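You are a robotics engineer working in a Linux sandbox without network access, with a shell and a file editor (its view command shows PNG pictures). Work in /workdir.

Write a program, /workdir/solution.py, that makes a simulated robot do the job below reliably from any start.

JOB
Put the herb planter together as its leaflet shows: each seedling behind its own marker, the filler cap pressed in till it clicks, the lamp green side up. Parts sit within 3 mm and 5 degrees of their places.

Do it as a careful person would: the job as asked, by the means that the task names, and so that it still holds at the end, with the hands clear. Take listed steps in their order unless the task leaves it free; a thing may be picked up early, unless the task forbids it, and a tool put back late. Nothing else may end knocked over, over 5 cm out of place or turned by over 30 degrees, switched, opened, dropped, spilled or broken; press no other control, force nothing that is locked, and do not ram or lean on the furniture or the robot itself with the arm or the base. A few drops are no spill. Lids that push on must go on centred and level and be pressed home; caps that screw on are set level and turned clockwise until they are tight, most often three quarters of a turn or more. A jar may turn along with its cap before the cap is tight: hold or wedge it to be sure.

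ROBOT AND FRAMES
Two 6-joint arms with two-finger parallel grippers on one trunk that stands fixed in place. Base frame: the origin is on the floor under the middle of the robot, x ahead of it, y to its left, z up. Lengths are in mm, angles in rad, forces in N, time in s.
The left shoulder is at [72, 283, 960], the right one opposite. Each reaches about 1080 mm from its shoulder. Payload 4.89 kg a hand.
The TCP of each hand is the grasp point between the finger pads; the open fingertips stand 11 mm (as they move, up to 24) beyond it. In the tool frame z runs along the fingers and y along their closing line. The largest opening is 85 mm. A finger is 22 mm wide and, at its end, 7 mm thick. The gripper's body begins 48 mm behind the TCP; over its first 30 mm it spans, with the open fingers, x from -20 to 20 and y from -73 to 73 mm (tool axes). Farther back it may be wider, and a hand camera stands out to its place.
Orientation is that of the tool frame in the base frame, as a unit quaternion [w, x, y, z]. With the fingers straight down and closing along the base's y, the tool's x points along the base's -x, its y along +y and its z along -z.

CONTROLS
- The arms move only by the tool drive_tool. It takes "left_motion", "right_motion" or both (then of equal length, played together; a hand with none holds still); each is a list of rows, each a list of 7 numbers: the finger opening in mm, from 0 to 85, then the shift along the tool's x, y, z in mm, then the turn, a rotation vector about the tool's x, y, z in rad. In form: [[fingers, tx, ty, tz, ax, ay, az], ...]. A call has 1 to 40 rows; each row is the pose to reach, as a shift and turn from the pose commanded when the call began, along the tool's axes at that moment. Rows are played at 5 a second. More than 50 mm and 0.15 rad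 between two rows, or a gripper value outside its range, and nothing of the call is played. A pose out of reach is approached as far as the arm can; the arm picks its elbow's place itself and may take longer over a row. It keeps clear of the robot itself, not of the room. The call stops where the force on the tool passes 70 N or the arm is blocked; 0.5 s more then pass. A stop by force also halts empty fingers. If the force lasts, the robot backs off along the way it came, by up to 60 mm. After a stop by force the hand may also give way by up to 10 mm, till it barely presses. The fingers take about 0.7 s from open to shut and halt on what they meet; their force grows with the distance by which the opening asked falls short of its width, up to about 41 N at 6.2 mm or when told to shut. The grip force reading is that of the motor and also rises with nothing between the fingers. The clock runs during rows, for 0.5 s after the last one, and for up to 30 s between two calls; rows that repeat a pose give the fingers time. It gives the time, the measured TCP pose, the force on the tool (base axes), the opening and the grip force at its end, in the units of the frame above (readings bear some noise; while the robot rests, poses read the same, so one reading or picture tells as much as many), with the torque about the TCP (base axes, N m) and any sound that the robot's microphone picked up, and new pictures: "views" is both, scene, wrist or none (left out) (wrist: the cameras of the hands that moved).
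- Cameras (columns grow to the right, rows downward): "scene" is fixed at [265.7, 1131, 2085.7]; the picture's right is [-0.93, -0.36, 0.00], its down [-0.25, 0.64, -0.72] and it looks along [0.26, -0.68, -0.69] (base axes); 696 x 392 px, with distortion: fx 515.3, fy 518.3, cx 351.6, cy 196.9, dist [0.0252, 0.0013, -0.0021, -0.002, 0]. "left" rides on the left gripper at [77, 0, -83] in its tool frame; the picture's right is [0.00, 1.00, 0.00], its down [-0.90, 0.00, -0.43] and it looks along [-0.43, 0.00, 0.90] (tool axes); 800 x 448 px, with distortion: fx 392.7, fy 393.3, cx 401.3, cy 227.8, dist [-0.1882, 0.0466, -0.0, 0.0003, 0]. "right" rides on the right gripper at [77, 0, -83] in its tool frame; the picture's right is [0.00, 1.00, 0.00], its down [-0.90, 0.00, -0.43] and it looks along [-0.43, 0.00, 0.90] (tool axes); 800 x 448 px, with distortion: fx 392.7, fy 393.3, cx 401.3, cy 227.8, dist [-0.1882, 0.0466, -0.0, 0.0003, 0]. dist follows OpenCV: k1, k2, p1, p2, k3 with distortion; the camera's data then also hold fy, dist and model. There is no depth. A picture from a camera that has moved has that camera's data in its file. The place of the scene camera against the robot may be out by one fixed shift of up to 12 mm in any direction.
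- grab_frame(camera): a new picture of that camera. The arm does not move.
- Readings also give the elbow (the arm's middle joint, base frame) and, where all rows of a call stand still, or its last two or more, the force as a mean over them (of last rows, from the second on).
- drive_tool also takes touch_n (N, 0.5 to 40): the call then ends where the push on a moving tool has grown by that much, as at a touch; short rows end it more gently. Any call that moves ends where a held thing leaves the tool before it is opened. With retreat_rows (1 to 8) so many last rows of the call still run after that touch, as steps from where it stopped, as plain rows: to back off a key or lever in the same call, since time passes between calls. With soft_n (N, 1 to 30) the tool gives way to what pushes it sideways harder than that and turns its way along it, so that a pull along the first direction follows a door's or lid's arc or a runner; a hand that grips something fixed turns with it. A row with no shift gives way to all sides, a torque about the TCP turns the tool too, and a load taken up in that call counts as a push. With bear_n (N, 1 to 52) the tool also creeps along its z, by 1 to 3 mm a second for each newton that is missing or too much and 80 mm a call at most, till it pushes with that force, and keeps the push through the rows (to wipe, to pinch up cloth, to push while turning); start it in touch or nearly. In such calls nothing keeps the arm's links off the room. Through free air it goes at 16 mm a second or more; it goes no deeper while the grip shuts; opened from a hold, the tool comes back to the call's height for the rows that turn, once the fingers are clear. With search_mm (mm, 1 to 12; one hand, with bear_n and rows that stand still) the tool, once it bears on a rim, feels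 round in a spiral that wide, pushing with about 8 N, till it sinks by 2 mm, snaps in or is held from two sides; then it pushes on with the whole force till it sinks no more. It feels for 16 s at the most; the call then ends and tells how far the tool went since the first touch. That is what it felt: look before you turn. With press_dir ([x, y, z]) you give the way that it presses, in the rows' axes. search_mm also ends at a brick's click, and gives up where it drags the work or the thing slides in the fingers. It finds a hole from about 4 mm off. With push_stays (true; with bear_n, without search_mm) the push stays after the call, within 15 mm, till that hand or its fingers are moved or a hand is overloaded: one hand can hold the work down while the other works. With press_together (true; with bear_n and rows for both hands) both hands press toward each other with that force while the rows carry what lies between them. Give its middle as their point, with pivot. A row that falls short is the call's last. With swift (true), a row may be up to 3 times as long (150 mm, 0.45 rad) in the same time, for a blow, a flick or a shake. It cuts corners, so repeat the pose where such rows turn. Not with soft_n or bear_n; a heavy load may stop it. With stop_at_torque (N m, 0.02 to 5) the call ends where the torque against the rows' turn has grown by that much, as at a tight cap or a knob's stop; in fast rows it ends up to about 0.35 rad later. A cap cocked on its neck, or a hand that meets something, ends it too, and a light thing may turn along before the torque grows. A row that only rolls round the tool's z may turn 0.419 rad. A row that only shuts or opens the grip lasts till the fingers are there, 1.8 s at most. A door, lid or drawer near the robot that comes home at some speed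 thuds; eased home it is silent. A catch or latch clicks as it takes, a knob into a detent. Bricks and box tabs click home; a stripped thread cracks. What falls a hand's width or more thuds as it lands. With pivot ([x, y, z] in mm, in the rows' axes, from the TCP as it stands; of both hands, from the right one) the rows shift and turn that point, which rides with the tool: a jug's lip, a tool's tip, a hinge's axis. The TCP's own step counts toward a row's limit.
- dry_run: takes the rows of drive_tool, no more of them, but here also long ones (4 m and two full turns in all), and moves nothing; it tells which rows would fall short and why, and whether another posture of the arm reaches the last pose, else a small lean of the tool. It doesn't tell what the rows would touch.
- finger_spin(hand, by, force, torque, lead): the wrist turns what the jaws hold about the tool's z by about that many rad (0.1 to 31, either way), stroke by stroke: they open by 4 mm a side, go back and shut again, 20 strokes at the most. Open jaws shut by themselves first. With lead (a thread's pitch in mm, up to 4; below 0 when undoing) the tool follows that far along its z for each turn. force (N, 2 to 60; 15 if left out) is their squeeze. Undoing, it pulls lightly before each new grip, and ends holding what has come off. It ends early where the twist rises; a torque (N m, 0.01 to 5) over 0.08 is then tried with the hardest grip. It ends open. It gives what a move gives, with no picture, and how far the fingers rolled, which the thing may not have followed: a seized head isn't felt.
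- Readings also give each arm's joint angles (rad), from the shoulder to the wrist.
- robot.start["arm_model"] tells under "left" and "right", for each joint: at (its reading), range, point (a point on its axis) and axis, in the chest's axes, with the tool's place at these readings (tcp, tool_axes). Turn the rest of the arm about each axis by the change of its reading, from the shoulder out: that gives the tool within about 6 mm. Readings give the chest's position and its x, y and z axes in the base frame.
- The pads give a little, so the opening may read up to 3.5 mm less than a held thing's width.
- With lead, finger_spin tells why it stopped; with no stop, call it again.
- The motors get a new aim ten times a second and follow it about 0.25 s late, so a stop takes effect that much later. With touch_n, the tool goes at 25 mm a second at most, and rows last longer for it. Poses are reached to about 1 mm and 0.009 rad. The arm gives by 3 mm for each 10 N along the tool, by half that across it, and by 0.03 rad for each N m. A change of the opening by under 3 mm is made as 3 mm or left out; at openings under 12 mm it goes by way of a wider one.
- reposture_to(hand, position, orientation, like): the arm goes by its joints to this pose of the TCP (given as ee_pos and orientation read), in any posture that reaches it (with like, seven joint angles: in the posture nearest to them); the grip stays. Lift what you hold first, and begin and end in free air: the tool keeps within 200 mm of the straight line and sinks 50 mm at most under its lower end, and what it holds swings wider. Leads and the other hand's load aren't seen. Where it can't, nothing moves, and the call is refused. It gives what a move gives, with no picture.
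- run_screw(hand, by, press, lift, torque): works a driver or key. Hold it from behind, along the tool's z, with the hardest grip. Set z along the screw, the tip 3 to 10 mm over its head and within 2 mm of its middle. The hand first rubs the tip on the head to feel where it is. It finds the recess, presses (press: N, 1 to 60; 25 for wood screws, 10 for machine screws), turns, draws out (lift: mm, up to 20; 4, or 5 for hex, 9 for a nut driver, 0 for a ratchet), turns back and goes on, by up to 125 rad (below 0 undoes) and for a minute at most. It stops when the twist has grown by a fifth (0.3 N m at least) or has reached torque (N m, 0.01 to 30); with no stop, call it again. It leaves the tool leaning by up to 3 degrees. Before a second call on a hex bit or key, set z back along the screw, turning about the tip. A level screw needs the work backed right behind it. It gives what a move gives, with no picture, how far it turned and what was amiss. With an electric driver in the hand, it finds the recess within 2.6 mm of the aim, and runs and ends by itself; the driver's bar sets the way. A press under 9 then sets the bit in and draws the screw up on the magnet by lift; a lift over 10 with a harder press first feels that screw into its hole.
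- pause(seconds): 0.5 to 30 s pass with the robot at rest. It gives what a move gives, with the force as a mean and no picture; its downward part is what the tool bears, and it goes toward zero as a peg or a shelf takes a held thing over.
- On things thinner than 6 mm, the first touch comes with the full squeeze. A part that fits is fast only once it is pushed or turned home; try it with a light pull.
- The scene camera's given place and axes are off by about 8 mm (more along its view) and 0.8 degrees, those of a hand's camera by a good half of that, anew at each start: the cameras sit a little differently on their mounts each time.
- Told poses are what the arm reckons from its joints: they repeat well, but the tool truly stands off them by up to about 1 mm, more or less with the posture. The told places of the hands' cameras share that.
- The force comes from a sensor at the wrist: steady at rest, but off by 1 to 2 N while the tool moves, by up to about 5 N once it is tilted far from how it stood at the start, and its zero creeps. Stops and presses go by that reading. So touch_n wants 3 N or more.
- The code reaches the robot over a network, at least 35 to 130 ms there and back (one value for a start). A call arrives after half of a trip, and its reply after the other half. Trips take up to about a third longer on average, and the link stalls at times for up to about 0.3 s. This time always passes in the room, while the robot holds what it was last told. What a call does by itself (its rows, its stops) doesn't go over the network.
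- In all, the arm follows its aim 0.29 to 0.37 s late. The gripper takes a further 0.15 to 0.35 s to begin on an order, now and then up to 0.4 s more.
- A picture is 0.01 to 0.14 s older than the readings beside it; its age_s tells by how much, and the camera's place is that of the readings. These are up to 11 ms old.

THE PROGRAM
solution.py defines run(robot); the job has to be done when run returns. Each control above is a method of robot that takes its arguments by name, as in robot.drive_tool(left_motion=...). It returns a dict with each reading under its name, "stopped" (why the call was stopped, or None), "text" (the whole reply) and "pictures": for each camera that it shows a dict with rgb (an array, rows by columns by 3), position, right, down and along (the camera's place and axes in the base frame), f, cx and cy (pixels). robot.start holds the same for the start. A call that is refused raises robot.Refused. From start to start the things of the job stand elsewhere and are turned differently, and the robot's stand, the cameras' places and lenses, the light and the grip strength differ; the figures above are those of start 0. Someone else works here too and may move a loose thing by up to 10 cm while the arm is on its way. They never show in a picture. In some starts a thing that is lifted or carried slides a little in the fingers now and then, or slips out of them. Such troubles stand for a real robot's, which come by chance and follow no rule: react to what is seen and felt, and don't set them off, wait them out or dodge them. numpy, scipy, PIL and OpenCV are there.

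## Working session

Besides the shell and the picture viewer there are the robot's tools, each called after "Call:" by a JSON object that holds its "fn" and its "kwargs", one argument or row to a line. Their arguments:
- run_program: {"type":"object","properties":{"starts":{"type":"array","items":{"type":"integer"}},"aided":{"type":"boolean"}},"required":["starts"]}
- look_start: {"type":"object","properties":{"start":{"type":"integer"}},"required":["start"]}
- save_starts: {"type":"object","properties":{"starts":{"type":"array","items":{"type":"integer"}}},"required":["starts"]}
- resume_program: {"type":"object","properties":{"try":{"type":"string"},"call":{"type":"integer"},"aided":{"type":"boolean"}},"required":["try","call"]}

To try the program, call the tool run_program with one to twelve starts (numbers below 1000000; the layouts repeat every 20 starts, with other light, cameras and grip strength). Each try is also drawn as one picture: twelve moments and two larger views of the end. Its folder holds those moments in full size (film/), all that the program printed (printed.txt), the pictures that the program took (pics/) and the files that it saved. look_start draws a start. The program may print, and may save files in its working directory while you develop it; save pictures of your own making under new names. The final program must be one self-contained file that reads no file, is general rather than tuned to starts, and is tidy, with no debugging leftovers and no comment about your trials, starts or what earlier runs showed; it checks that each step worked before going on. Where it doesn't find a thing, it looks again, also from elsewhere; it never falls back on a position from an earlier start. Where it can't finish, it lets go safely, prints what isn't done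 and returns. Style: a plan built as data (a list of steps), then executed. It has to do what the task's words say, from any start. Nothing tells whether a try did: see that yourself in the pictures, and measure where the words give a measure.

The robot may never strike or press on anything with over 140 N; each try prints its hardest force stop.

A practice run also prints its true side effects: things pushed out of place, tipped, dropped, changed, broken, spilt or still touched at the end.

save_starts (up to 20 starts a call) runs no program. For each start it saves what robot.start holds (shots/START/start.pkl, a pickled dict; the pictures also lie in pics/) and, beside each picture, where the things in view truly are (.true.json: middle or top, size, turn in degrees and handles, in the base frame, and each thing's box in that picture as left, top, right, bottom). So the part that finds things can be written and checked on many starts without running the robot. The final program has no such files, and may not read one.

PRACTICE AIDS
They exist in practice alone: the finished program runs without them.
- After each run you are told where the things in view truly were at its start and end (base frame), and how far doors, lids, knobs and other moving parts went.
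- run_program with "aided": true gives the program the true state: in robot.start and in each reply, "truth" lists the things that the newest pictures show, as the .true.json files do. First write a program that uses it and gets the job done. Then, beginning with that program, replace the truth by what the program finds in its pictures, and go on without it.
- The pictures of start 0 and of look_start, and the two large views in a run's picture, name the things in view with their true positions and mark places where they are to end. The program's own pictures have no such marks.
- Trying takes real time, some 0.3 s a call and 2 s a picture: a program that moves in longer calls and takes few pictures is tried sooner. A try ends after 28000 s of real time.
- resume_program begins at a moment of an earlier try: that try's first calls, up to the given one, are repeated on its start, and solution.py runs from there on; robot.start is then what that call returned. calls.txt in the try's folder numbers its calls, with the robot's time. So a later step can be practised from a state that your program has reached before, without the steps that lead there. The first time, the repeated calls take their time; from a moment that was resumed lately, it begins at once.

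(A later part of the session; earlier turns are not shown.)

Call:
{"fn": "run_program", "kwargs": {
  "starts": [100,101,102,103,104,105,109,111,112,113,116,119]
}}

```text
start 100: the program ran to its end; ended at 1830 s after 489 calls; force stops 0; side effects: herb post1 on the floor; picture: runs/021_start100/film.png
truly, at the start (base frame, mm): planter trough middle [790.0, 0.0, 787.0], turned -90.0 degrees; water-level float middle [820.0, -420.0, 811.0], turned -90.0 degrees; planter deck middle [790.0, -255.0, 772.0], turned 0.0 degrees; net cup middle [675.0, 280.0, 785.0], turned -90.0 degrees; sage seedling middle [675.0, 205.0, 814.0], turned -90.0 degrees; sage marker middle [675.0, 360.0, 785.0], turned -90.0 degrees; net cup middle [750.0, 280.0, 785.0], turned -90.0 degrees; dill seedling middle [750.0, 205.0, 812.0], turned -90.0 degrees; dill marker middle [750.0, 360.0, 785.0], turned -90.0 degrees; net cup middle [940.0, 277.0, 773.0], turned 71.0 degrees; mint seedling middle [825.0, 205.0, 810.0], turned -90.0 degrees; mint marker middle [825.0, 360.0, 785.0], turned -90.0 degrees; lamp post middle [665.0, -420.0, 857.0], turned -90.0 degrees; lamp post middle [735.0, -420.0, 857.0], turned -90.0 degrees; grow lamp middle [790.0, -367.0, 778.0], turned 0.0 degrees; filler cap middle [905.0, -417.0, 767.0], turned 0.0 degrees
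truly, at the end (base frame, mm): planter trough middle [790.0, 0.0, 787.0], turned -90.0 degrees; water-level float middle [758.0, 119.0, 809.0], turned -15.0 degrees; planter deck middle [790.0, 1.0, 827.0], turned -90.0 degrees; net cup middle [802.0, -69.0, 817.0], turned -75.0 degrees; sage seedling middle [802.0, 71.0, 850.0], turned -105.0 degrees; sage marker middle [751.0, 73.0, 836.0], turned -90.0 degrees; net cup middle [802.0, 1.0, 817.0], turned -91.0 degrees; dill seedling middle [811.0, 9.0, 862.0], turned -18.0 degrees; dill marker middle [750.0, 1.0, 836.0], turned -90.0 degrees; net cup middle [802.0, 74.0, 817.0], turned 14.0 degrees; mint seedling middle [778.0, -101.0, 860.0], turned -90.0 degrees; mint marker middle [749.0, -71.0, 836.0], turned -90.0 degrees; lamp post middle [802.0, 131.0, 889.0], turned -47.0 degrees; lamp post middle [610.0, -542.0, 7.0], turned 101.0 degrees; grow lamp middle [790.0, -367.0, 778.0], turned 0.0 degrees; filler cap middle [758.0, -120.0, 838.0], turned 135.0 degrees
net cup for the sage: the cup is not where it was
net cup for the sage: the cup is not where it was
net cup for the sage: the cup is not where it was
net cup for the sage: the cup is not where it was
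net cup for the sage: the cup has slid in the fingers
dill seedling: the dill seedling did not go in
dill seedling: the dill seedling did not go in
mint seedling: the mint seedling did not go in
left post: the post did not go in
left post: the post did not go in
left post: the post did not go in
right post: the post did not go in
right post: the post did not go in
right post: the post did not go in
right post: the post did not go in
right post: there is no way to grip the post
right post: there is no way to grip the post
right post: there is no way to grip the post
right post: there is no way to grip the post
right post: there is no way to grip the post
right post: there is no way to grip the post
Not done: right post; lamp, green side up; last look at the planter

start 101: the program ran to its end; ended at 1216 s after 195 calls; force stops 0; side effects: none; picture: runs/021_start101/film.png
truly, at the start (base frame, mm): planter trough middle [790.0, 50.0, 787.0], turned -90.0 degrees; water-level float middle [820.0, -370.0, 811.0], turned -90.0 degrees; planter deck middle [790.0, -205.0, 772.0], turned 0.0 degrees; net cup middle [675.0, 330.0, 785.0], turned -90.0 degrees; sage seedling middle [675.0, 255.0, 814.0], turned -90.0 degrees; sage marker middle [675.0, 410.0, 785.0], turned -90.0 degrees; net cup middle [750.0, 330.0, 785.0], turned -90.0 degrees; dill seedling middle [750.0, 255.0, 812.0], turned -90.0 degrees; dill marker middle [750.0, 410.0, 785.0], turned -90.0 degrees; net cup middle [1014.0, 385.0, 777.0], turned -29.0 degrees; mint seedling middle [825.0, 255.0, 810.0], turned -90.0 degrees; mint marker middle [825.0, 410.0, 785.0], turned -90.0 degrees; lamp post middle [665.0, -370.0, 857.0], turned -90.0 degrees; lamp post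 middle [735.0, -370.0, 857.0], turned -90.0 degrees; grow lamp middle [790.0, -317.0, 778.0], turned 0.0 degrees; filler cap middle [905.0, -367.0, 767.0], turned 0.0 degrees
truly, at the end (base frame, mm): planter trough middle [790.0, 50.0, 787.0], turned -90.0 degrees; water-level float middle [758.0, 170.0, 809.0], turned -15.0 degrees; planter deck middle [791.0, 50.0, 827.0], turned -90.0 degrees; net cup middle [802.0, -22.0, 817.0], turned -150.0 degrees; sage seedling middle [675.0, 255.0, 814.0], turned -90.0 degrees; sage marker middle [675.0, 410.0, 785.0], turned -90.0 degrees; net cup middle [802.0, 49.0, 817.0], turned -179.0 degrees; dill seedling middle [750.0, 255.0, 812.0], turned -90.0 degrees; dill marker middle [750.0, 410.0, 785.0], turned -90.0 degrees; net cup middle [1014.0, 385.0, 777.0], turned -29.0 degrees; mint seedling middle [825.0, 255.0, 810.0], turned -90.0 degrees; mint marker middle [825.0, 410.0, 785.0], turned -90.0 degrees; lamp post middle [665.0, -370.0, 857.0], turned -90.0 degrees; lamp post middle [735.0, -370.0, 857.0], turned -90.0 degrees; grow lamp middle [790.0, -317.0, 778.0], turned 0.0 degrees; filler cap middle [905.0, -367.0, 767.0], turned 0.0 degrees
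net cup for the dill: the left arm was stopped in row 32 (left hand): the held thing left the tool; the commanded pose is now the measured one
net cup for the dill: the cup has left the left hand
net cup for the sage: the cup is not where it was
net cup for the sage: the cup is not where it was
net cup for the sage: the cup is not where it was
net cup for the sage: the cup is not where it was
net cup for the sage: the cup is not where it was
net cup for the sage: the cup is not where it was
net cup for the sage: the cup is not where it was
net cup for the sage: the cup is not where it was
net cup for the sage: the cup is not where it was
net cup for the sage: there is no way to grip the cup
Not done: net cup for the sage; sage seedling; dill seedling; mint seedling; sage marker; dill marker; mint marker; filler cap into its hole; filler cap pressed till it clicks; left post; right post; lamp, green side up; last look at the planter

start 102: the program ran to its end; ended at 1018 s after 247 calls; force stops 0; side effects: herb plug sage broken; picture: runs/021_start102/film.png
truly, at the start (base frame, mm): planter trough middle [790.0, 50.0, 787.0], turned -90.0 degrees; water-level float middle [820.0, -370.0, 811.0], turned -90.0 degrees; planter deck middle [790.0, -205.0, 772.0], turned 0.0 degrees; net cup middle [675.0, 330.0, 785.0], turned -90.0 degrees; sage seedling middle [675.0, 255.0, 814.0], turned -90.0 degrees; sage marker middle [675.0, 410.0, 785.0], turned -90.0 degrees; net cup middle [750.0, 330.0, 785.0], turned -90.0 degrees; dill seedling middle [750.0, 255.0, 812.0], turned -90.0 degrees; dill marker middle [750.0, 410.0, 785.0], turned -90.0 degrees; net cup middle [920.0, 309.0, 777.0], turned -134.0 degrees; mint seedling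 middle [825.0, 255.0, 810.0], turned -90.0 degrees; mint marker middle [825.0, 410.0, 785.0], turned -90.0 degrees; lamp post middle [665.0, -370.0, 857.0], turned -90.0 degrees; lamp post middle [735.0, -370.0, 857.0], turned -90.0 degrees; grow lamp middle [790.0, -317.0, 778.0], turned 0.0 degrees; filler cap middle [905.0, -367.0, 767.0], turned 0.0 degrees
truly, at the end (base frame, mm): planter trough middle [790.0, 50.0, 787.0], turned -90.0 degrees; water-level float middle [758.0, 169.0, 809.0], turned -15.0 degrees; planter deck middle [790.0, 49.0, 827.0], turned -90.0 degrees; net cup middle [801.0, 120.0, 817.0], turned 178.0 degrees; sage seedling middle [914.0, 200.0, 766.0], turned 108.0 degrees; sage marker middle [675.0, 410.0, 785.0], turned -90.0 degrees; net cup middle [804.0, -22.0, 817.0], turned -135.0 degrees; dill seedling middle [802.0, 55.0, 859.0], turned -1.0 degrees; dill marker middle [750.0, 410.0, 785.0], turned -90.0 degrees; net cup middle [801.0, 49.0, 817.0], turned -180.0 degrees; mint seedling middle [804.0, -20.0, 846.0], turned -16.0 degrees; mint marker middle [825.0, 410.0, 785.0], turned -90.0 degrees; lamp post middle [665.0, -370.0, 857.0], turned -90.0 degrees; lamp post middle [735.0, -370.0, 857.0], turned -90.0 degrees; grow lamp middle [790.0, -317.0, 778.0], turned 0.0 degrees; filler cap middle [905.0, -367.0, 767.0], turned 0.0 degrees
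net cup for the sage: the cup is not where it was
net cup for the sage: the cup is not where it was
sage seedling: the sage seedling has slid in the fingers
sage seedling: the sage seedling did not go in
dill seedling: the dill seedling has slid in the fingers
dill seedling: the dill seedling did not go in
dill seedling: the dill seedling did not go in
mint seedling: the mint seedling has left the left hand
sage seedling: there is no way to grip the sage seedling
sage seedling: there is no way to grip the sage seedling
sage seedling: there is no way to grip the sage seedling
sage seedling: there is no way to grip the sage seedling
sage seedling: there is no way to grip the sage seedling
sage seedling: there is no way to grip the sage seedling
sage seedling: there is no way to grip the sage seedling
sage seedling: there is no way to grip the sage seedling
Not done: sage seedling; dill seedling; mint seedling; sage marker; dill marker; mint marker; filler cap into its hole; filler cap pressed till it clicks; left post; right post; lamp, green side up; last look at the planter

start 103: the program ran to its end; ended at 1235 s after 277 calls; force stops 0; side effects: herb plug sage broken; picture: runs/021_start103/film.png
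truly, at the start (base frame, mm): planter trough middle [790.0, 100.0, 787.0], turned -90.0 degrees; water-level float middle [820.0, -320.0, 811.0], turned -90.0 degrees; planter deck middle [790.0, -155.0, 772.0], turned 0.0 degrees; net cup middle [675.0, 380.0, 785.0], turned -90.0 degrees; sage seedling middle [675.0, 305.0, 814.0], turned -90.0 degrees; sage marker middle [675.0, 460.0, 785.0], turned -90.0 degrees; net cup middle [750.0, 380.0, 785.0], turned -90.0 degrees; dill seedling middle [750.0, 305.0, 812.0], turned -90.0 degrees; dill marker middle [750.0, 460.0, 785.0], turned -90.0 degrees; net cup middle [1029.0, 410.0, 777.0], turned 11.0 degrees; mint seedling middle [825.0, 305.0, 810.0], turned -90.0 degrees; mint marker middle [825.0, 460.0, 785.0], turned -90.0 degrees; lamp post middle [665.0, -320.0, 857.0], turned -90.0 degrees; lamp post middle [735.0, -320.0, 857.0], turned -90.0 degrees; grow lamp middle [790.0, -267.0, 778.0], turned 0.0 degrees; filler cap middle [905.0, -317.0, 767.0], turned 0.0 degrees
truly, at the end (base frame, mm): planter trough middle [790.0, 100.0, 787.0], turned -90.0 degrees; water-level float middle [758.0, 220.0, 809.0], turned 0.0 degrees; planter deck middle [790.0, 101.0, 827.0], turned -90.0 degrees; net cup middle [801.0, 29.0, 817.0], turned -150.0 degrees; sage seedling middle [750.0, 170.0, 853.0], turned 157.0 degrees; sage marker middle [675.0, 460.0, 785.0], turned -90.0 degrees; net cup middle [801.0, 101.0, 817.0], turned -180.0 degrees; dill seedling middle [750.0, 305.0, 812.0], turned -90.0 degrees; dill marker middle [750.0, 460.0, 785.0], turned -90.0 degrees; net cup middle [803.0, 173.0, 817.0], turned -2.0 degrees; mint seedling middle [825.0, 305.0, 810.0], turned -90.0 degrees; mint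 marker middle [825.0, 460.0, 785.0], turned -90.0 degrees; lamp post middle [665.0, -320.0, 857.0], turned -90.0 degrees; lamp post middle [735.0, -320.0, 857.0], turned -90.0 degrees; grow lamp middle [790.0, -267.0, 778.0], turned 0.0 degrees; filler cap middle [905.0, -317.0, 767.0], turned 0.0 degrees
net cup for the sage: the cup is not where it was
net cup for the sage: the cup is not where it was
net cup for the sage: the cup is not where it was
sage seedling: the sage seedling has slid in the fingers
sage seedling: the sage seedling did not go in
sage seedling: the sage seedling has left the left hand
sage seedling: the deck is not where it was
sage seedling: the deck is not where it was
sage seedling: the deck is not where it was
sage seedling: the sage seedling does not seem to sit right
sage seedling: the sage seedling has left the left hand
sage seedling: the sage seedling is not where it was
sage seedling: the sage seedling did not go in
Not done: sage seedling; dill seedling; mint seedling; sage marker; dill marker; mint marker; filler cap into its hole; filler cap pressed till it clicks; left post; right post; lamp, green side up; last look at the planter

start 104: the program ran to its end; ended at 867 s after 184 calls; force stops 0; side effects: none; picture: runs/021_start104/film.png
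truly, at the start (base frame, mm): planter trough middle [790.0, -50.0, 787.0], turned -90.0 degrees; water-level float middle [834.0, -470.0, 811.0], turned -90.0 degrees; planter deck middle [803.0, -305.0, 772.0], turned 0.0 degrees; net cup middle [675.0, 230.0, 785.0], turned -90.0 degrees; sage seedling middle [675.0, 155.0, 814.0], turned -90.0 degrees; sage marker middle [675.0, 310.0, 785.0], turned -90.0 degrees; net cup middle [750.0, 230.0, 785.0], turned -90.0 degrees; dill seedling middle [750.0, 155.0, 812.0], turned -90.0 degrees; dill marker middle [750.0, 310.0, 785.0], turned -90.0 degrees; net cup middle [907.0, 280.0, 773.0], turned 158.0 degrees; mint seedling middle [825.0, 155.0, 810.0], turned -90.0 degrees; mint marker middle [825.0, 310.0, 785.0], turned -90.0 degrees; lamp post middle [679.0, -470.0, 857.0], turned -90.0 degrees; lamp post middle [749.0, -470.0, 857.0], turned -90.0 degrees; grow lamp middle [804.0, -417.0, 778.0], turned 0.0 degrees; filler cap middle [919.0, -466.0, 767.0], turned 0.0 degrees
truly, at the end (base frame, mm): planter trough middle [790.0, -50.0, 787.0], turned -90.0 degrees; water-level float middle [758.0, 71.0, 809.0], turned -15.0 degrees; planter deck middle [789.0, -49.0, 827.0], turned -90.0 degrees; net cup middle [801.0, -121.0, 817.0], turned -120.0 degrees; sage seedling middle [801.0, 23.0, 850.0], turned -91.0 degrees; sage marker middle [675.0, 310.0, 785.0], turned -90.0 degrees; net cup middle [801.0, -49.0, 817.0], turned -92.0 degrees; dill seedling middle [879.0, -25.0, 768.0], turned 34.0 degrees; dill marker middle [750.0, 310.0, 785.0], turned -90.0 degrees; net cup middle [802.0, 23.0, 817.0], turned 140.0 degrees; mint seedling middle [825.0, 155.0, 810.0], turned -90.0 degrees; mint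 marker middle [825.0, 310.0, 785.0], turned -90.0 degrees; lamp post middle [679.0, -470.0, 857.0], turned -90.0 degrees; lamp post middle [749.0, -470.0, 857.0], turned -90.0 degrees; grow lamp middle [804.0, -417.0, 778.0], turned 0.0 degrees; filler cap middle [919.0, -466.0, 767.0], turned 0.0 degrees
net cup for the sage: the cup is not where it was
sage seedling: the sage seedling does not seem to sit right
dill seedling: the dill seedling has slid in the fingers
dill seedling: the dill seedling did not go in
dill seedling: the dill seedling has left the left hand
dill seedling: there is no way to grip the dill seedling
dill seedling: there is no way to grip the dill seedling
dill seedling: there is no way to grip the dill seedling
dill seedling: there is no way to grip the dill seedling
dill seedling: there is no way to grip the dill seedling
dill seedling: there is no way to grip the dill seedling
dill seedling: there is no way to grip the dill seedling
Not done: dill seedling; mint seedling; sage marker; dill marker; mint marker; filler cap into its hole; filler cap pressed till it clicks; left post; right post; lamp, green side up; last look at the planter

start 105: the simulator could not run this start; take another

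start 109: the program ran to its end; ended at 1458 s after 228 calls; force stops 0; side effects: none; picture: runs/021_start109/film.png
truly, at the start (base frame, mm): planter trough middle [790.0, 100.0, 787.0], turned -90.0 degrees; water-level float middle [820.0, -320.0, 811.0], turned -90.0 degrees; planter deck middle [790.0, -155.0, 772.0], turned 0.0 degrees; net cup middle [675.0, 380.0, 785.0], turned -90.0 degrees; sage seedling middle [675.0, 305.0, 814.0], turned -90.0 degrees; sage marker middle [675.0, 460.0, 785.0], turned -90.0 degrees; net cup middle [750.0, 380.0, 785.0], turned -90.0 degrees; dill seedling middle [750.0, 305.0, 812.0], turned -90.0 degrees; dill marker middle [750.0, 460.0, 785.0], turned -90.0 degrees; net cup middle [995.0, 450.0, 777.0], turned -159.0 degrees; mint seedling middle [825.0, 305.0, 810.0], turned -90.0 degrees; mint marker middle [825.0, 460.0, 785.0], turned -90.0 degrees; lamp post middle [665.0, -320.0, 857.0], turned -90.0 degrees; lamp post middle [735.0, -320.0, 857.0], turned -90.0 degrees; grow lamp middle [790.0, -267.0, 778.0], turned 0.0 degrees; filler cap middle [905.0, -317.0, 767.0], turned 0.0 degrees
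truly, at the end (base frame, mm): planter trough middle [790.0, 100.0, 787.0], turned -90.0 degrees; water-level float middle [758.0, 220.0, 809.0], turned -45.0 degrees; planter deck middle [790.0, 101.0, 827.0], turned -90.0 degrees; net cup middle [801.0, 29.0, 817.0], turned -150.0 degrees; sage seedling middle [675.0, 305.0, 814.0], turned -90.0 degrees; net cup middle [802.0, 101.0, 817.0], turned 180.0 degrees; dill seedling middle [750.0, 305.0, 812.0], turned -90.0 degrees; dill marker middle [750.0, 460.0, 785.0], turned -90.0 degrees; net cup middle [995.0, 450.0, 777.0], turned -159.0 degrees; mint seedling middle [825.0, 305.0, 810.0], turned -90.0 degrees; mint marker middle [825.0, 460.0, 785.0], turned -90.0 degrees; lamp post middle [665.0, -320.0, 857.0], turned -90.0 degrees; lamp post middle [735.0, -320.0, 857.0], turned -91.0 degrees; grow lamp middle [790.0, -267.0, 778.0], turned 0.0 degrees; filler cap middle [905.0, -317.0, 767.0], turned 0.0 degrees; seedling board middle [760.0, 390.0, 767.0], turned -90.0 degrees
find the parts: the pictures of the trough disagree
net cup for the sage: the cup is not where it was
net cup for the sage: the cup is not where it was
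net cup for the sage: there is no way to grip the cup
net cup for the sage: the cup is not where it was
net cup for the sage: the cup is not where it was
net cup for the sage: there is no way to grip the cup
net cup for the sage: the cup is not where it was
net cup for the sage: the cup is not where it was
net cup for the sage: the cup is not where it was
net cup for the sage: the cup is not where it was
Not done: net cup for the sage; sage seedling; dill seedling; mint seedling; sage marker; dill marker; mint marker; filler cap into its hole; filler cap pressed till it clicks; left post; right post; lamp, green side up; last look at the planter

start 111: the program ran to its end; ended at 942 s after 219 calls; force stops 0; side effects: herb plug sage broken; picture: runs/021_start111/film.png
truly, at the start (base frame, mm): planter trough middle [790.0, 0.0, 787.0], turned -90.0 degrees; water-level float middle [820.0, -420.0, 811.0], turned -90.0 degrees; planter deck middle [790.0, -255.0, 772.0], turned 0.0 degrees; net cup middle [675.0, 280.0, 785.0], turned -90.0 degrees; sage seedling middle [675.0, 205.0, 814.0], turned -90.0 degrees; sage marker middle [675.0, 360.0, 785.0], turned -90.0 degrees; net cup middle [750.0, 280.0, 785.0], turned -90.0 degrees; dill seedling middle [750.0, 205.0, 812.0], turned -90.0 degrees; dill marker middle [750.0, 360.0, 785.0], turned -90.0 degrees; net cup middle [963.0, 15.0, 777.0], turned 135.0 degrees; mint seedling middle [825.0, 205.0, 810.0], turned -90.0 degrees; mint marker middle [825.0, 360.0, 785.0], turned -90.0 degrees; lamp post middle [665.0, -420.0, 857.0], turned -90.0 degrees; lamp post middle [735.0, -420.0, 857.0], turned -90.0 degrees; grow lamp middle [790.0, -367.0, 778.0], turned 0.0 degrees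; filler cap middle [905.0, -417.0, 767.0], turned 0.0 degrees
truly, at the end (base frame, mm): planter trough middle [790.0, 0.0, 787.0], turned -90.0 degrees; water-level float middle [759.0, 120.0, 809.0], turned -15.0 degrees; planter deck middle [789.0, 1.0, 827.0], turned -90.0 degrees; net cup middle [801.0, -71.0, 817.0], turned -75.0 degrees; sage seedling middle [798.0, 30.0, 860.0], turned -10.0 degrees; sage marker middle [675.0, 360.0, 785.0], turned -90.0 degrees; net cup middle [802.0, -1.0, 817.0], turned -77.0 degrees; dill seedling middle [750.0, 205.0, 812.0], turned -90.0 degrees; dill marker middle [750.0, 360.0, 785.0], turned -90.0 degrees; net cup middle [801.0, 73.0, 817.0], turned 120.0 degrees; mint seedling middle [825.0, 205.0, 810.0], turned -90.0 degrees; mint marker middle [825.0, 360.0, 785.0], turned -90.0 degrees; lamp post middle [665.0, -420.0, 857.0], turned -90.0 degrees; lamp post middle [735.0, -420.0, 857.0], turned -90.0 degrees; grow lamp middle [790.0, -367.0, 778.0], turned 0.0 degrees; filler cap middle [905.0, -417.0, 767.0], turned 0.0 degrees
net cup for the dill: the left arm was stopped in row 20 (left hand): the held thing left the tool; the commanded pose is now the measured one
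net cup for the dill: the cup has left the left hand
sage seedling: the sage seedling did not go in
sage seedling: the sage seedling has left the left hand
sage seedling: the sage seedling has left the left hand
sage seedling: the deck is not where it was
sage seedling: the sage seedling did not go in
sage seedling: the sage seedling has left the left hand
sage seedling: the sage seedling has left the left hand
sage seedling: the sage seedling is not where it was
sage seedling: the sage seedling has slid in the fingers
sage seedling: the sage seedling has slid in the fingers
Not done: sage seedling; dill seedling; mint seedling; sage marker; dill marker; mint marker; filler cap into its hole; filler cap pressed till it clicks; left post; right post; lamp, green side up; last look at the planter

start 112: the simulator could not run this start; take another

start 113: the simulator could not run this start; take another

start 116: the program ran to its end; ended at 1030 s after 170 calls; force stops 3, the hardest at 96 N; side effects: none; picture: runs/021_start116/film.png
truly, at the start (base frame, mm): planter trough middle [790.0, 50.0, 787.0], turned -90.0 degrees; water-level float middle [820.0, -370.0, 811.0], turned -90.0 degrees; planter deck middle [790.0, -205.0, 772.0], turned 0.0 degrees; net cup middle [675.0, 330.0, 785.0], turned -90.0 degrees; sage seedling middle [675.0, 255.0, 814.0], turned -90.0 degrees; sage marker middle [675.0, 410.0, 785.0], turned -90.0 degrees; net cup middle [750.0, 330.0, 785.0], turned -90.0 degrees; dill seedling middle [750.0, 255.0, 812.0], turned -90.0 degrees; dill marker middle [750.0, 410.0, 785.0], turned -90.0 degrees; net cup middle [1019.0, 383.0, 777.0], turned 116.0 degrees; mint seedling middle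 [825.0, 255.0, 810.0], turned -90.0 degrees; mint marker middle [825.0, 410.0, 785.0], turned -90.0 degrees; lamp post middle [665.0, -370.0, 857.0], turned -90.0 degrees; lamp post middle [735.0, -370.0, 857.0], turned -90.0 degrees; grow lamp middle [790.0, -317.0, 778.0], turned 0.0 degrees; filler cap middle [905.0, -367.0, 767.0], turned 0.0 degrees
truly, at the end (base frame, mm): planter trough middle [790.0, 50.0, 787.0], turned -90.0 degrees; water-level float middle [759.0, 170.0, 809.0], turned -15.0 degrees; planter deck middle [789.0, 50.0, 827.0], turned -90.0 degrees; net cup middle [801.0, -21.0, 817.0], turned -150.0 degrees; sage seedling middle [675.0, 255.0, 814.0], turned -90.0 degrees; sage marker middle [675.0, 410.0, 785.0], turned -90.0 degrees; net cup middle [802.0, 51.0, 817.0], turned -180.0 degrees; dill seedling middle [750.0, 255.0, 812.0], turned -90.0 degrees; dill marker middle [750.0, 410.0, 785.0], turned -90.0 degrees; net cup middle [1019.0, 383.0, 777.0], turned 116.0 degrees; mint seedling middle [825.0, 255.0, 810.0], turned -90.0 degrees; mint marker middle [825.0, 410.0, 785.0], turned -90.0 degrees; lamp post middle [665.0, -370.0, 857.0], turned -90.0 degrees; lamp post middle [735.0, -370.0, 857.0], turned -90.0 degrees; grow lamp middle [790.0, -317.0, 778.0], turned 0.0 degrees; filler cap middle [905.0, -367.0, 767.0], turned 0.0 degrees
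net cup for the sage: the cup is not where it was
net cup for the sage: the cup is not where it was
net cup for the sage: the cup is not where it was
net cup for the sage: the cup is not where it was
net cup for the sage: the cup is not where it was
net cup for the sage: the cup is not where it was
net cup for the sage: the cup is not where it was
net cup for the sage: the right arm was stopped in row 3 (right hand): the force on the tool passed its limit at 94 N (the readings are from after the stop); the commanded pose is now the measured one
net cup for the sage: the right arm was stopped in row 3 (right hand): the force on the tool passed its limit at 90 N (the readings are from after the stop); the commanded pose is now the measured one
net cup for the sage: the right arm was stopped in row 2 (right hand): the force on the tool passed its limit at 96 N (the readings are from after the stop); the commanded pose is now the measured one
Not done: net cup for the sage; sage seedling; dill seedling; mint seedling; sage marker; dill marker; mint marker; filler cap into its hole; filler cap pressed till it clicks; left post; right post; lamp, green side up; last look at the planter

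start 119: the program ran to its end; ended at 981 s after 255 calls; force stops 0; side effects: none; picture: runs/021_start119/film.png
truly, at the start (base frame, mm): planter trough middle [790.0, 50.0, 787.0], turned -90.0 degrees; water-level float middle [820.0, -370.0, 811.0], turned -90.0 degrees; planter deck middle [790.0, -205.0, 772.0], turned 0.0 degrees; net cup middle [663.0, 329.0, 785.0], turned -86.0 degrees; sage seedling middle [668.0, 254.0, 814.0], turned -86.0 degrees; sage marker middle [658.0, 409.0, 785.0], turned -86.0 degrees; net cup middle [738.0, 334.0, 785.0], turned -86.0 degrees; dill seedling middle [743.0, 259.0, 812.0], turned -86.0 degrees; dill marker middle [733.0, 413.0, 785.0], turned -86.0 degrees; net cup middle [813.0, 338.0, 785.0], turned -86.0 degrees; mint seedling middle [818.0, 263.0, 810.0], turned -86.0 degrees; mint marker middle [808.0, 418.0, 785.0], turned -86.0 degrees; lamp post middle [665.0, -370.0, 857.0], turned -90.0 degrees; lamp post middle [735.0, -370.0, 857.0], turned -90.0 degrees; grow lamp middle [790.0, -317.0, 778.0], turned 0.0 degrees; filler cap middle [905.0, -367.0, 767.0], turned 0.0 degrees
truly, at the end (base frame, mm): planter trough middle [790.0, 50.0, 787.0], turned -90.0 degrees; water-level float middle [758.0, 170.0, 809.0], turned -15.0 degrees; planter deck middle [789.0, 50.0, 827.0], turned -90.0 degrees; net cup middle [801.0, -21.0, 817.0], turned -59.0 degrees; sage seedling middle [878.0, 150.0, 798.0], turned 27.0 degrees; sage marker middle [658.0, 409.0, 785.0], turned -86.0 degrees; net cup middle [801.0, 51.0, 817.0], turned -87.0 degrees; dill seedling middle [743.0, 259.0, 812.0], turned -86.0 degrees; dill marker middle [733.0, 413.0, 785.0], turned -86.0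 degrees; net cup middle [801.0, 122.0, 817.0], turned -83.0 degrees; mint seedling middle [818.0, 263.0, 810.0], turned -86.0 degrees; mint marker middle [808.0, 418.0, 785.0], turned -86.0 degrees; lamp post middle [665.0, -370.0, 857.0], turned -90.0 degrees; lamp post middle [735.0, -370.0, 857.0], turned -90.0 degrees; grow lamp middle [790.0, -317.0, 778.0], turned 0.0 degrees; filler cap middle [905.0, -367.0, 767.0], turned 0.0 degrees
net cup for the mint: the cup is not where it was
net cup for the mint: the cup has slid in the fingers
sage seedling: the sage seedling has slid in the fingers
sage seedling: the sage seedling did not go in
sage seedling: the sage seedling did not go in
sage seedling: the sage seedling does not seem to sit right
sage seedling: the sage seedling did not go in
sage seedling: the sage seedling has left the left hand
sage seedling: the sage seedling did not go in
sage seedling: the sage seedling has left the left hand
sage seedling: the sage seedling is not where it was
sage seedling: the sage seedling is not where it was
Not done: sage seedling; dill seedling; mint seedling; sage marker; dill marker; mint marker; filler cap into its hole; filler cap pressed till it clicks; left post; right post; lamp, green side up; last look at the planter
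```

```bash
cd /workdir/runs; grep -h "CAL" 021_*/trace.txt | cut -c1-120; echo; sed -n '/STATE.*sage/,$p' 021_start101/trace.txt | grep -v "call \|view " | head -24 | cut -c1-190
```

```text
   4.8   38 CAL right [ 789.86 -256.3   779.61] mount [0.18 1.62 1.32] [ 0.2  -0.05 -0.21]
  53.1   78 CAL left [789.22  -0.86 823.75] mount [-1.9   2.52 -0.24] [-0.1  -0.08 -0.3 ]
  46.7   36 CAL right [ 790.61 -206.4   780.29] mount [ 1.27 -3.27 -0.46] [0.44 0.28 0.46]
  50.5   82 CAL left [790.43  49.76 824.97] mount [ 1.41  3.66 -8.06] [0.32 0.06 0.1 ]
  46.3   35 CAL right [ 790.57 -204.73  779.01] mount [ 6.68 -3.03 -4.7 ] [-0.17  0.29  0.05]
  50.1   78 CAL left [790.01  50.59 824.61] mount [3.   1.46 0.98] [ 0.01 -0.06  0.4 ]
  43.4   36 CAL right [ 790.82 -154.78  780.7 ] mount [-0.9   2.79 -2.96] [ 0.02  0.14 -0.04]
  47.2   82 CAL left [790.47 100.35 824.99] mount [ 1.33  3.11 -6.69] [0.2  0.5  0.45]
   4.3   37 CAL right [ 803.32 -305.03  780.19] mount [4.63 0.78 9.94] [-0.57  0.33 -0.44]
  53.4   76 CAL left [789.91 -50.61 824.42] mount [-3.28 -1.03  4.2 ] [0.8  0.24 0.28]
   4.0   37 CAL right [ 789.79 -104.66  780.38] mount [ 4.1  -0.4  -6.84] [-0.36  0.26 -0.01]
   7.6   79 CAL left [790.26 149.74 825.11] mount [-0.41  1.74 -3.21] [-0.19  0.42 -0.17]
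  45.1   36 CAL right [ 790.49 -154.34  780.68] mount [ 0.49  4.23 -0.91] [0.07 0.41 0.09]
  52.8  126 CAL right [ 790.45 -154.24  780.94] mount [ 0.4   4.06 -1.05] [0.03 0.44 0.15]
  56.1  169 CAL left [790.82  99.92 824.64] mount [-3.48  2.48 -1.19] [ 0.1  -0.09 -0.03]
   4.6   38 CAL right [ 790.29 -254.52  780.22] mount [ 2.06 -1.59  8.03] [-0.    0.33  0.07]
  52.3   77 CAL left [790.65   0.34 825.42] mount [2.56 2.06 1.7 ] [-0.08  0.11 -0.59]
   4.2   38 CAL right [ 789.82 -305.1   779.76] mount [-1.84  5.68 12.32] [ 0.06 -0.16  0.03]
   7.8   79 CAL left [790.63 -49.33 824.16] mount [ 5.78 -3.61 -3.12] [ 0.05  0.03 -0.06]
   4.7   37 CAL right [ 791.33 -204.58  780.27] mount [ 3.53 -7.29  3.59] [-0.19 -0.33 -0.28]
   4.5   37 CAL right [ 789.7  -203.45  780.35] mount [1.87 2.52 4.39] [-0.49  0.62 -0.13]
   8.2   78 CAL left [790.19  50.1  825.1 ] mount [ 0.98 -0.4  -6.08] [-0.21  0.24 -0.33]
   4.0   36 CAL right [ 789.77 -204.32  780.17] mount [ 6.93  3.05 -3.98] [ 0.12  0.26 -0.39]
   7.7   78 CAL left [789.89  50.55 825.23] mount [-0.96 -4.07 -2.89] [ 0.06 -0.1  -0.34]

  97.6  314 STATE 82 net cup for the sage
  98.7  314 FETCH cup [ 931.5  -628.26  775.93] right cost 30.6 ((0, 0, -4), 0, 53, 4) tilt 45 slack 28 roll 69
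  99.0  350   fit#185 cup [38] [ 929.18 -628.41  775.85] d [-2.32 -0.15 -0.07] [-0.11 -0.15  1.37] e0.21 c0.21 n91 
  99.0  350 PRINT net cup for the sage: the cup is not where it was
  99.0  350 HUNT cup [ 931.5  -628.26  775.93]
  99.8  379   fit#186 cup [39, 40, 41] [ 928.34 -626.3   777.61] d [-3.16  1.96  1.68] [ 0.66 -0.75  2.89] e0.13 c0.10 n240 
  99.8  379 LOSE cup [ 931.5  -628.26  775.93]
 102.3  379   searched cup 2 0
 110.4  379   searched cup 3 0
 186.9  379   searched cup 4 0
 188.3  434   fit#209 cup [42] [ 953.14 -681.37  805.24] d [ 0.14 -0.37  0.11] [-0.04  0.04  0.  ] e0.61 c0.85 n25 
 188.5  434 HUNTED cup [ 953.14 -681.37  805.24] [0. 0. 1.] []
 188.5  434 STATE 95 net cup for the sage
 189.2  434 FETCH cup [ 953.14 -681.37  805.24] right cost 11.5 ((0, 0, -4), 0, 53, 4) tilt 10 slack 35 roll -6
 189.5  450   fit#213 cup [48] [ 952.49 -681.35  805.6 ] d [-0.65  0.02  0.36] [-0.21 -0.21  0.  ] e0.33 c0.36 n84 
 189.5  450 PRINT net cup for the sage: the cup is not where it was
 189.5  450 HUNT cup [ 953.14 -681.37  805.24]
 190.0  469   fit#214 cup [49, 50, 51] [ 954.84 -681.01  803.86] d [ 1.7   0.36 -1.38] [ 0.02 -1.98  0.  ] e0.20 c0.37 n260 
 190.0  469 LOSE cup [ 953.14 -681.37  805.24]
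 192.4  469   searched cup 2 0
 200.8  469   searched cup 3 0
 276.5  469   searched cup 4 0
 277.8  523   fit#234 cup [52] [ 932.65 -664.41  813.64] d [ 0.65 -1.41  0.51] [ 0.08 -0.05  0.  ] e0.62 c0.70 n21 
 278.2  523 HUNTED cup [ 932.65 -664.41  813.64] [-0. -0.  1.] []
```

```bash
cd /workdir/runs; sed -n '/STATE.*sage seedling/,$p' 021_start102/trace.txt | grep -v "  view " | head -42 | cut -c1-200
```

```text
 262.2  534 STATE 127 sage seedling
 262.7  534 FETCH sage seedling [674.24 255.47 825.78] left cost 3.0 ((0, 0, -6), 0, 32, 6) tilt 0 slack 281 roll 3
 262.8  539 view 62 left [674.9 255.8 907.4] call 128
 262.8  539   fit#309 sage seedling [62] [674.65 255.15 825.85] d [ 0.41 -0.32  0.07] [ 0.06 -0.33 -0.  ] e0.83 c0.97 n50 
 262.8  544   call 130 left {'touch_n': 5} [675.3, 254.8, 838.2] F [-0.2, -0.6, -0.5] w 47.0 47.6 0.1 
 262.8  546   call 131 left {} [675.3, 254.8, 838.4] F [-0.3, -0.3, -0.5] w 47.0 47.6 0.1 
 262.9  546 view 63 left [675.3 254.8 838.4] call 131
 262.9  546   fit#310 sage seedling [62, 63] [674.49 255.12 825.78] d [-0.16 -0.03 -0.07] [ 0.04 -0.71 -0.  ] e0.86 c0.94 n111 
 262.9  550   call 133 left {} [674.0, 255.5, 837.9] F [-0.2, -0.7, -0.6] w 30.0 30.4 0.2 {'stopped': 'stopped in row 4 (left hand): the held thing left the tool; the commanded pose is now the measure
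 262.9  551   call 134 left {} [674.0, 255.5, 838.0] F [-0.1, -0.6, -1.0] w 30.0 30.8 0.1 
 263.0  553 view 64 left [674.2 255.5 903.7] call 135
 263.0  553   fit#311 sage seedling [64] [674.85 255.66 891.12] d [ 0.03  0.17 -0.06] [0.03 0.02 0.  ] e0.37 c0.56 n39 HAND
 263.0  553   fit#312 sage seedling [64] [678.59 255.41 885.76] d [ 3.77 -0.09 -5.41] [-0.11 -3.3  -0.  ] e0.66 c0.81 n39 SLID
 263.1  553   fit#318 sage seedling [64] [676.63 256.13 883.61] d [ 1.75  0.63 -2.65] [ 0.15 -2.06  0.02] e0.61 c0.63 n33 SLID
 263.1  553   fit#319 sage seedling [64] [676.17 255.71 883.98] d [ 1.42  0.22 -2.12] [  0.04 -14.2    0.01] e0.59 c0.63 n36 SLID
 263.1  553   fit#320 sage seedling [64] [675.89 255.51 886.6 ] d [0.96 0.01 0.24] [-0.16  4.19 -0.04] e0.69 c0.74 n29 SLID
 263.2  553   fit#323 sage seedling [64] [677.31 256.2  880.35] d [ 2.44  0.71 -0.91] [ 0.05 -1.95  0.01] e0.62 c0.63 n34 SLID
 263.4  558 view 65 left [803.1 121.1 944.9] call 136
 263.4  558   fit#327 sage seedling [65] [801.69 121.68 927.87] d [ 0.36 -0.03  0.04] [0.   0.23 0.  ] e0.42 c0.74 n30 HAND
 263.5  558   fit#330 sage seedling [65] [802.18 122.66 926.14] d [ 1.49  0.78 -1.64] [-0.2  -2.4  -0.06] e0.60 c0.74 n39 SLID
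 263.5  558   fit#331 sage seedling [65] [803.93 120.9  926.81] d [ 1.28 -0.47 -1.35] [-0.38 -1.32 -0.02] e0.67 c0.70 n30 SLID
 263.5  558   fit#333 sage seedling [65] [804.77 120.89 919.64] d [ 3.43 -0.82 -3.18] [0.37 3.14 0.02] e0.69 c0.86 n40 SLID
 263.5  558   fit#334 sage seedling [65] [804.7  120.44 921.73] d [ 2.74 -1.11 -1.21] [1.1  4.74 0.01] e0.71 c0.74 n32 SLID
 263.5  558   fit#336 sage seedling [65] [804.61 121.74 922.54] d [ 1.96  0.37 -0.63] [ 0.14 -0.01  0.04] e0.57 c0.70 n32 SLID
 263.6  558   fit#338 sage seedling [65] [805.73 120.29 914.06] d [ 4.4  -1.43 -3.77] [0.67 3.23 0.02] e0.73 c0.97 n44 SLID
 263.6  558   fit#339 sage seedling [65] [804.44 120.51 915.99] d [ 2.48 -1.04 -1.95] [ 0.57  3.26 -0.01] e0.76 c0.74 n38 SLID
 263.6  558   fit#341 sage seedling [65] [803.06 121.78 918.27] d [0.41 0.41 0.1 ] [0.54 0.79 0.09] e0.71 c0.70 n29 SLID
 263.6  558 PRINT sage seedling: the sage seedling has slid in the fingers
 263.7  558 view 66 left [803.1 121.1 944.9] call 137
 263.7  558   fit#343 sage seedling [66] [804.5  120.44 915.74] d [ 0.05 -0.07 -0.25] [-0.02  0.02 -0.  ] e0.73 c0.63 n38 HAND
 263.7  558   fit#345 sage seedling [66] [805.63 120.66 918.97] d [-0.82  0.67  2.37] [ 0.25  1.16 -0.01] e0.59 c0.70 n41 SLID
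 263.7  558   fit#346 sage seedling [66] [806.51 119.87 911.15] d [ 4.11 -1.17 -4.49] [ 0.38  0.57 -0.01] e0.76 c0.97 n46 SLID
 263.7  558   fit#347 sage seedling [66] [806.91 120.2  916.1 ] d [-1.71  0.79 -1.5 ] [0.71 1.52 0.1 ] e0.77 c0.70 n32 SLID
 263.8  558   fit#349 sage seedling [66] [805.51 120.18 909.72] d [ 1.05 -0.33 -1.27] [ 0.61  3.11 -0.01] e0.68 c0.63 n40 SLID
 263.8  558   fit#352 sage seedling [66] [807.12 119.97 915.57] d [-1.51  0.56  2.97] [-0.05 -0.28  0.01] e0.63 c0.70 n21 SLID
 263.8  558   fit#355 sage seedling [66] [806.98 120.69 904.89] d [ 0.53  0.7  -1.71] [0.89 1.19 0.1 ] e0.69 c0.70 n48 SLID
 263.9  558   fit#357 sage seedling [66] [808.93 119.34 907.57] d [ 0.31 -0.07 -0.03] [-0.08 -0.31  0.  ] e0.56 c0.70 n23 SLID
 263.9  558 STATE 137 sage seedling
 264.0  563 view 67 left [802.  122.  957.4] call 138
 264.0  563   fit#359 sage seedling [67] [801.74 121.7  928.24] d [ 0.02 -0.08 -0.21] [ 0.02 -0.07 -0.  ] e0.73 c0.71 n38 HAND
 264.0  563   fit#360 sage seedling [67] [802.8  122.08 927.4 ] d [ 1.09  0.3  -1.06] [-1.37  4.01  0.02] e0.75 c0.86 n39 SLID
 264.1  563   fit#363 sage seedling [67] [804.16 122.2  930.49] d [-1.81 -0.7   0.7 ] [-0.71  2.21 -0.02] e0.78 c0.70 n32 SLID
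```

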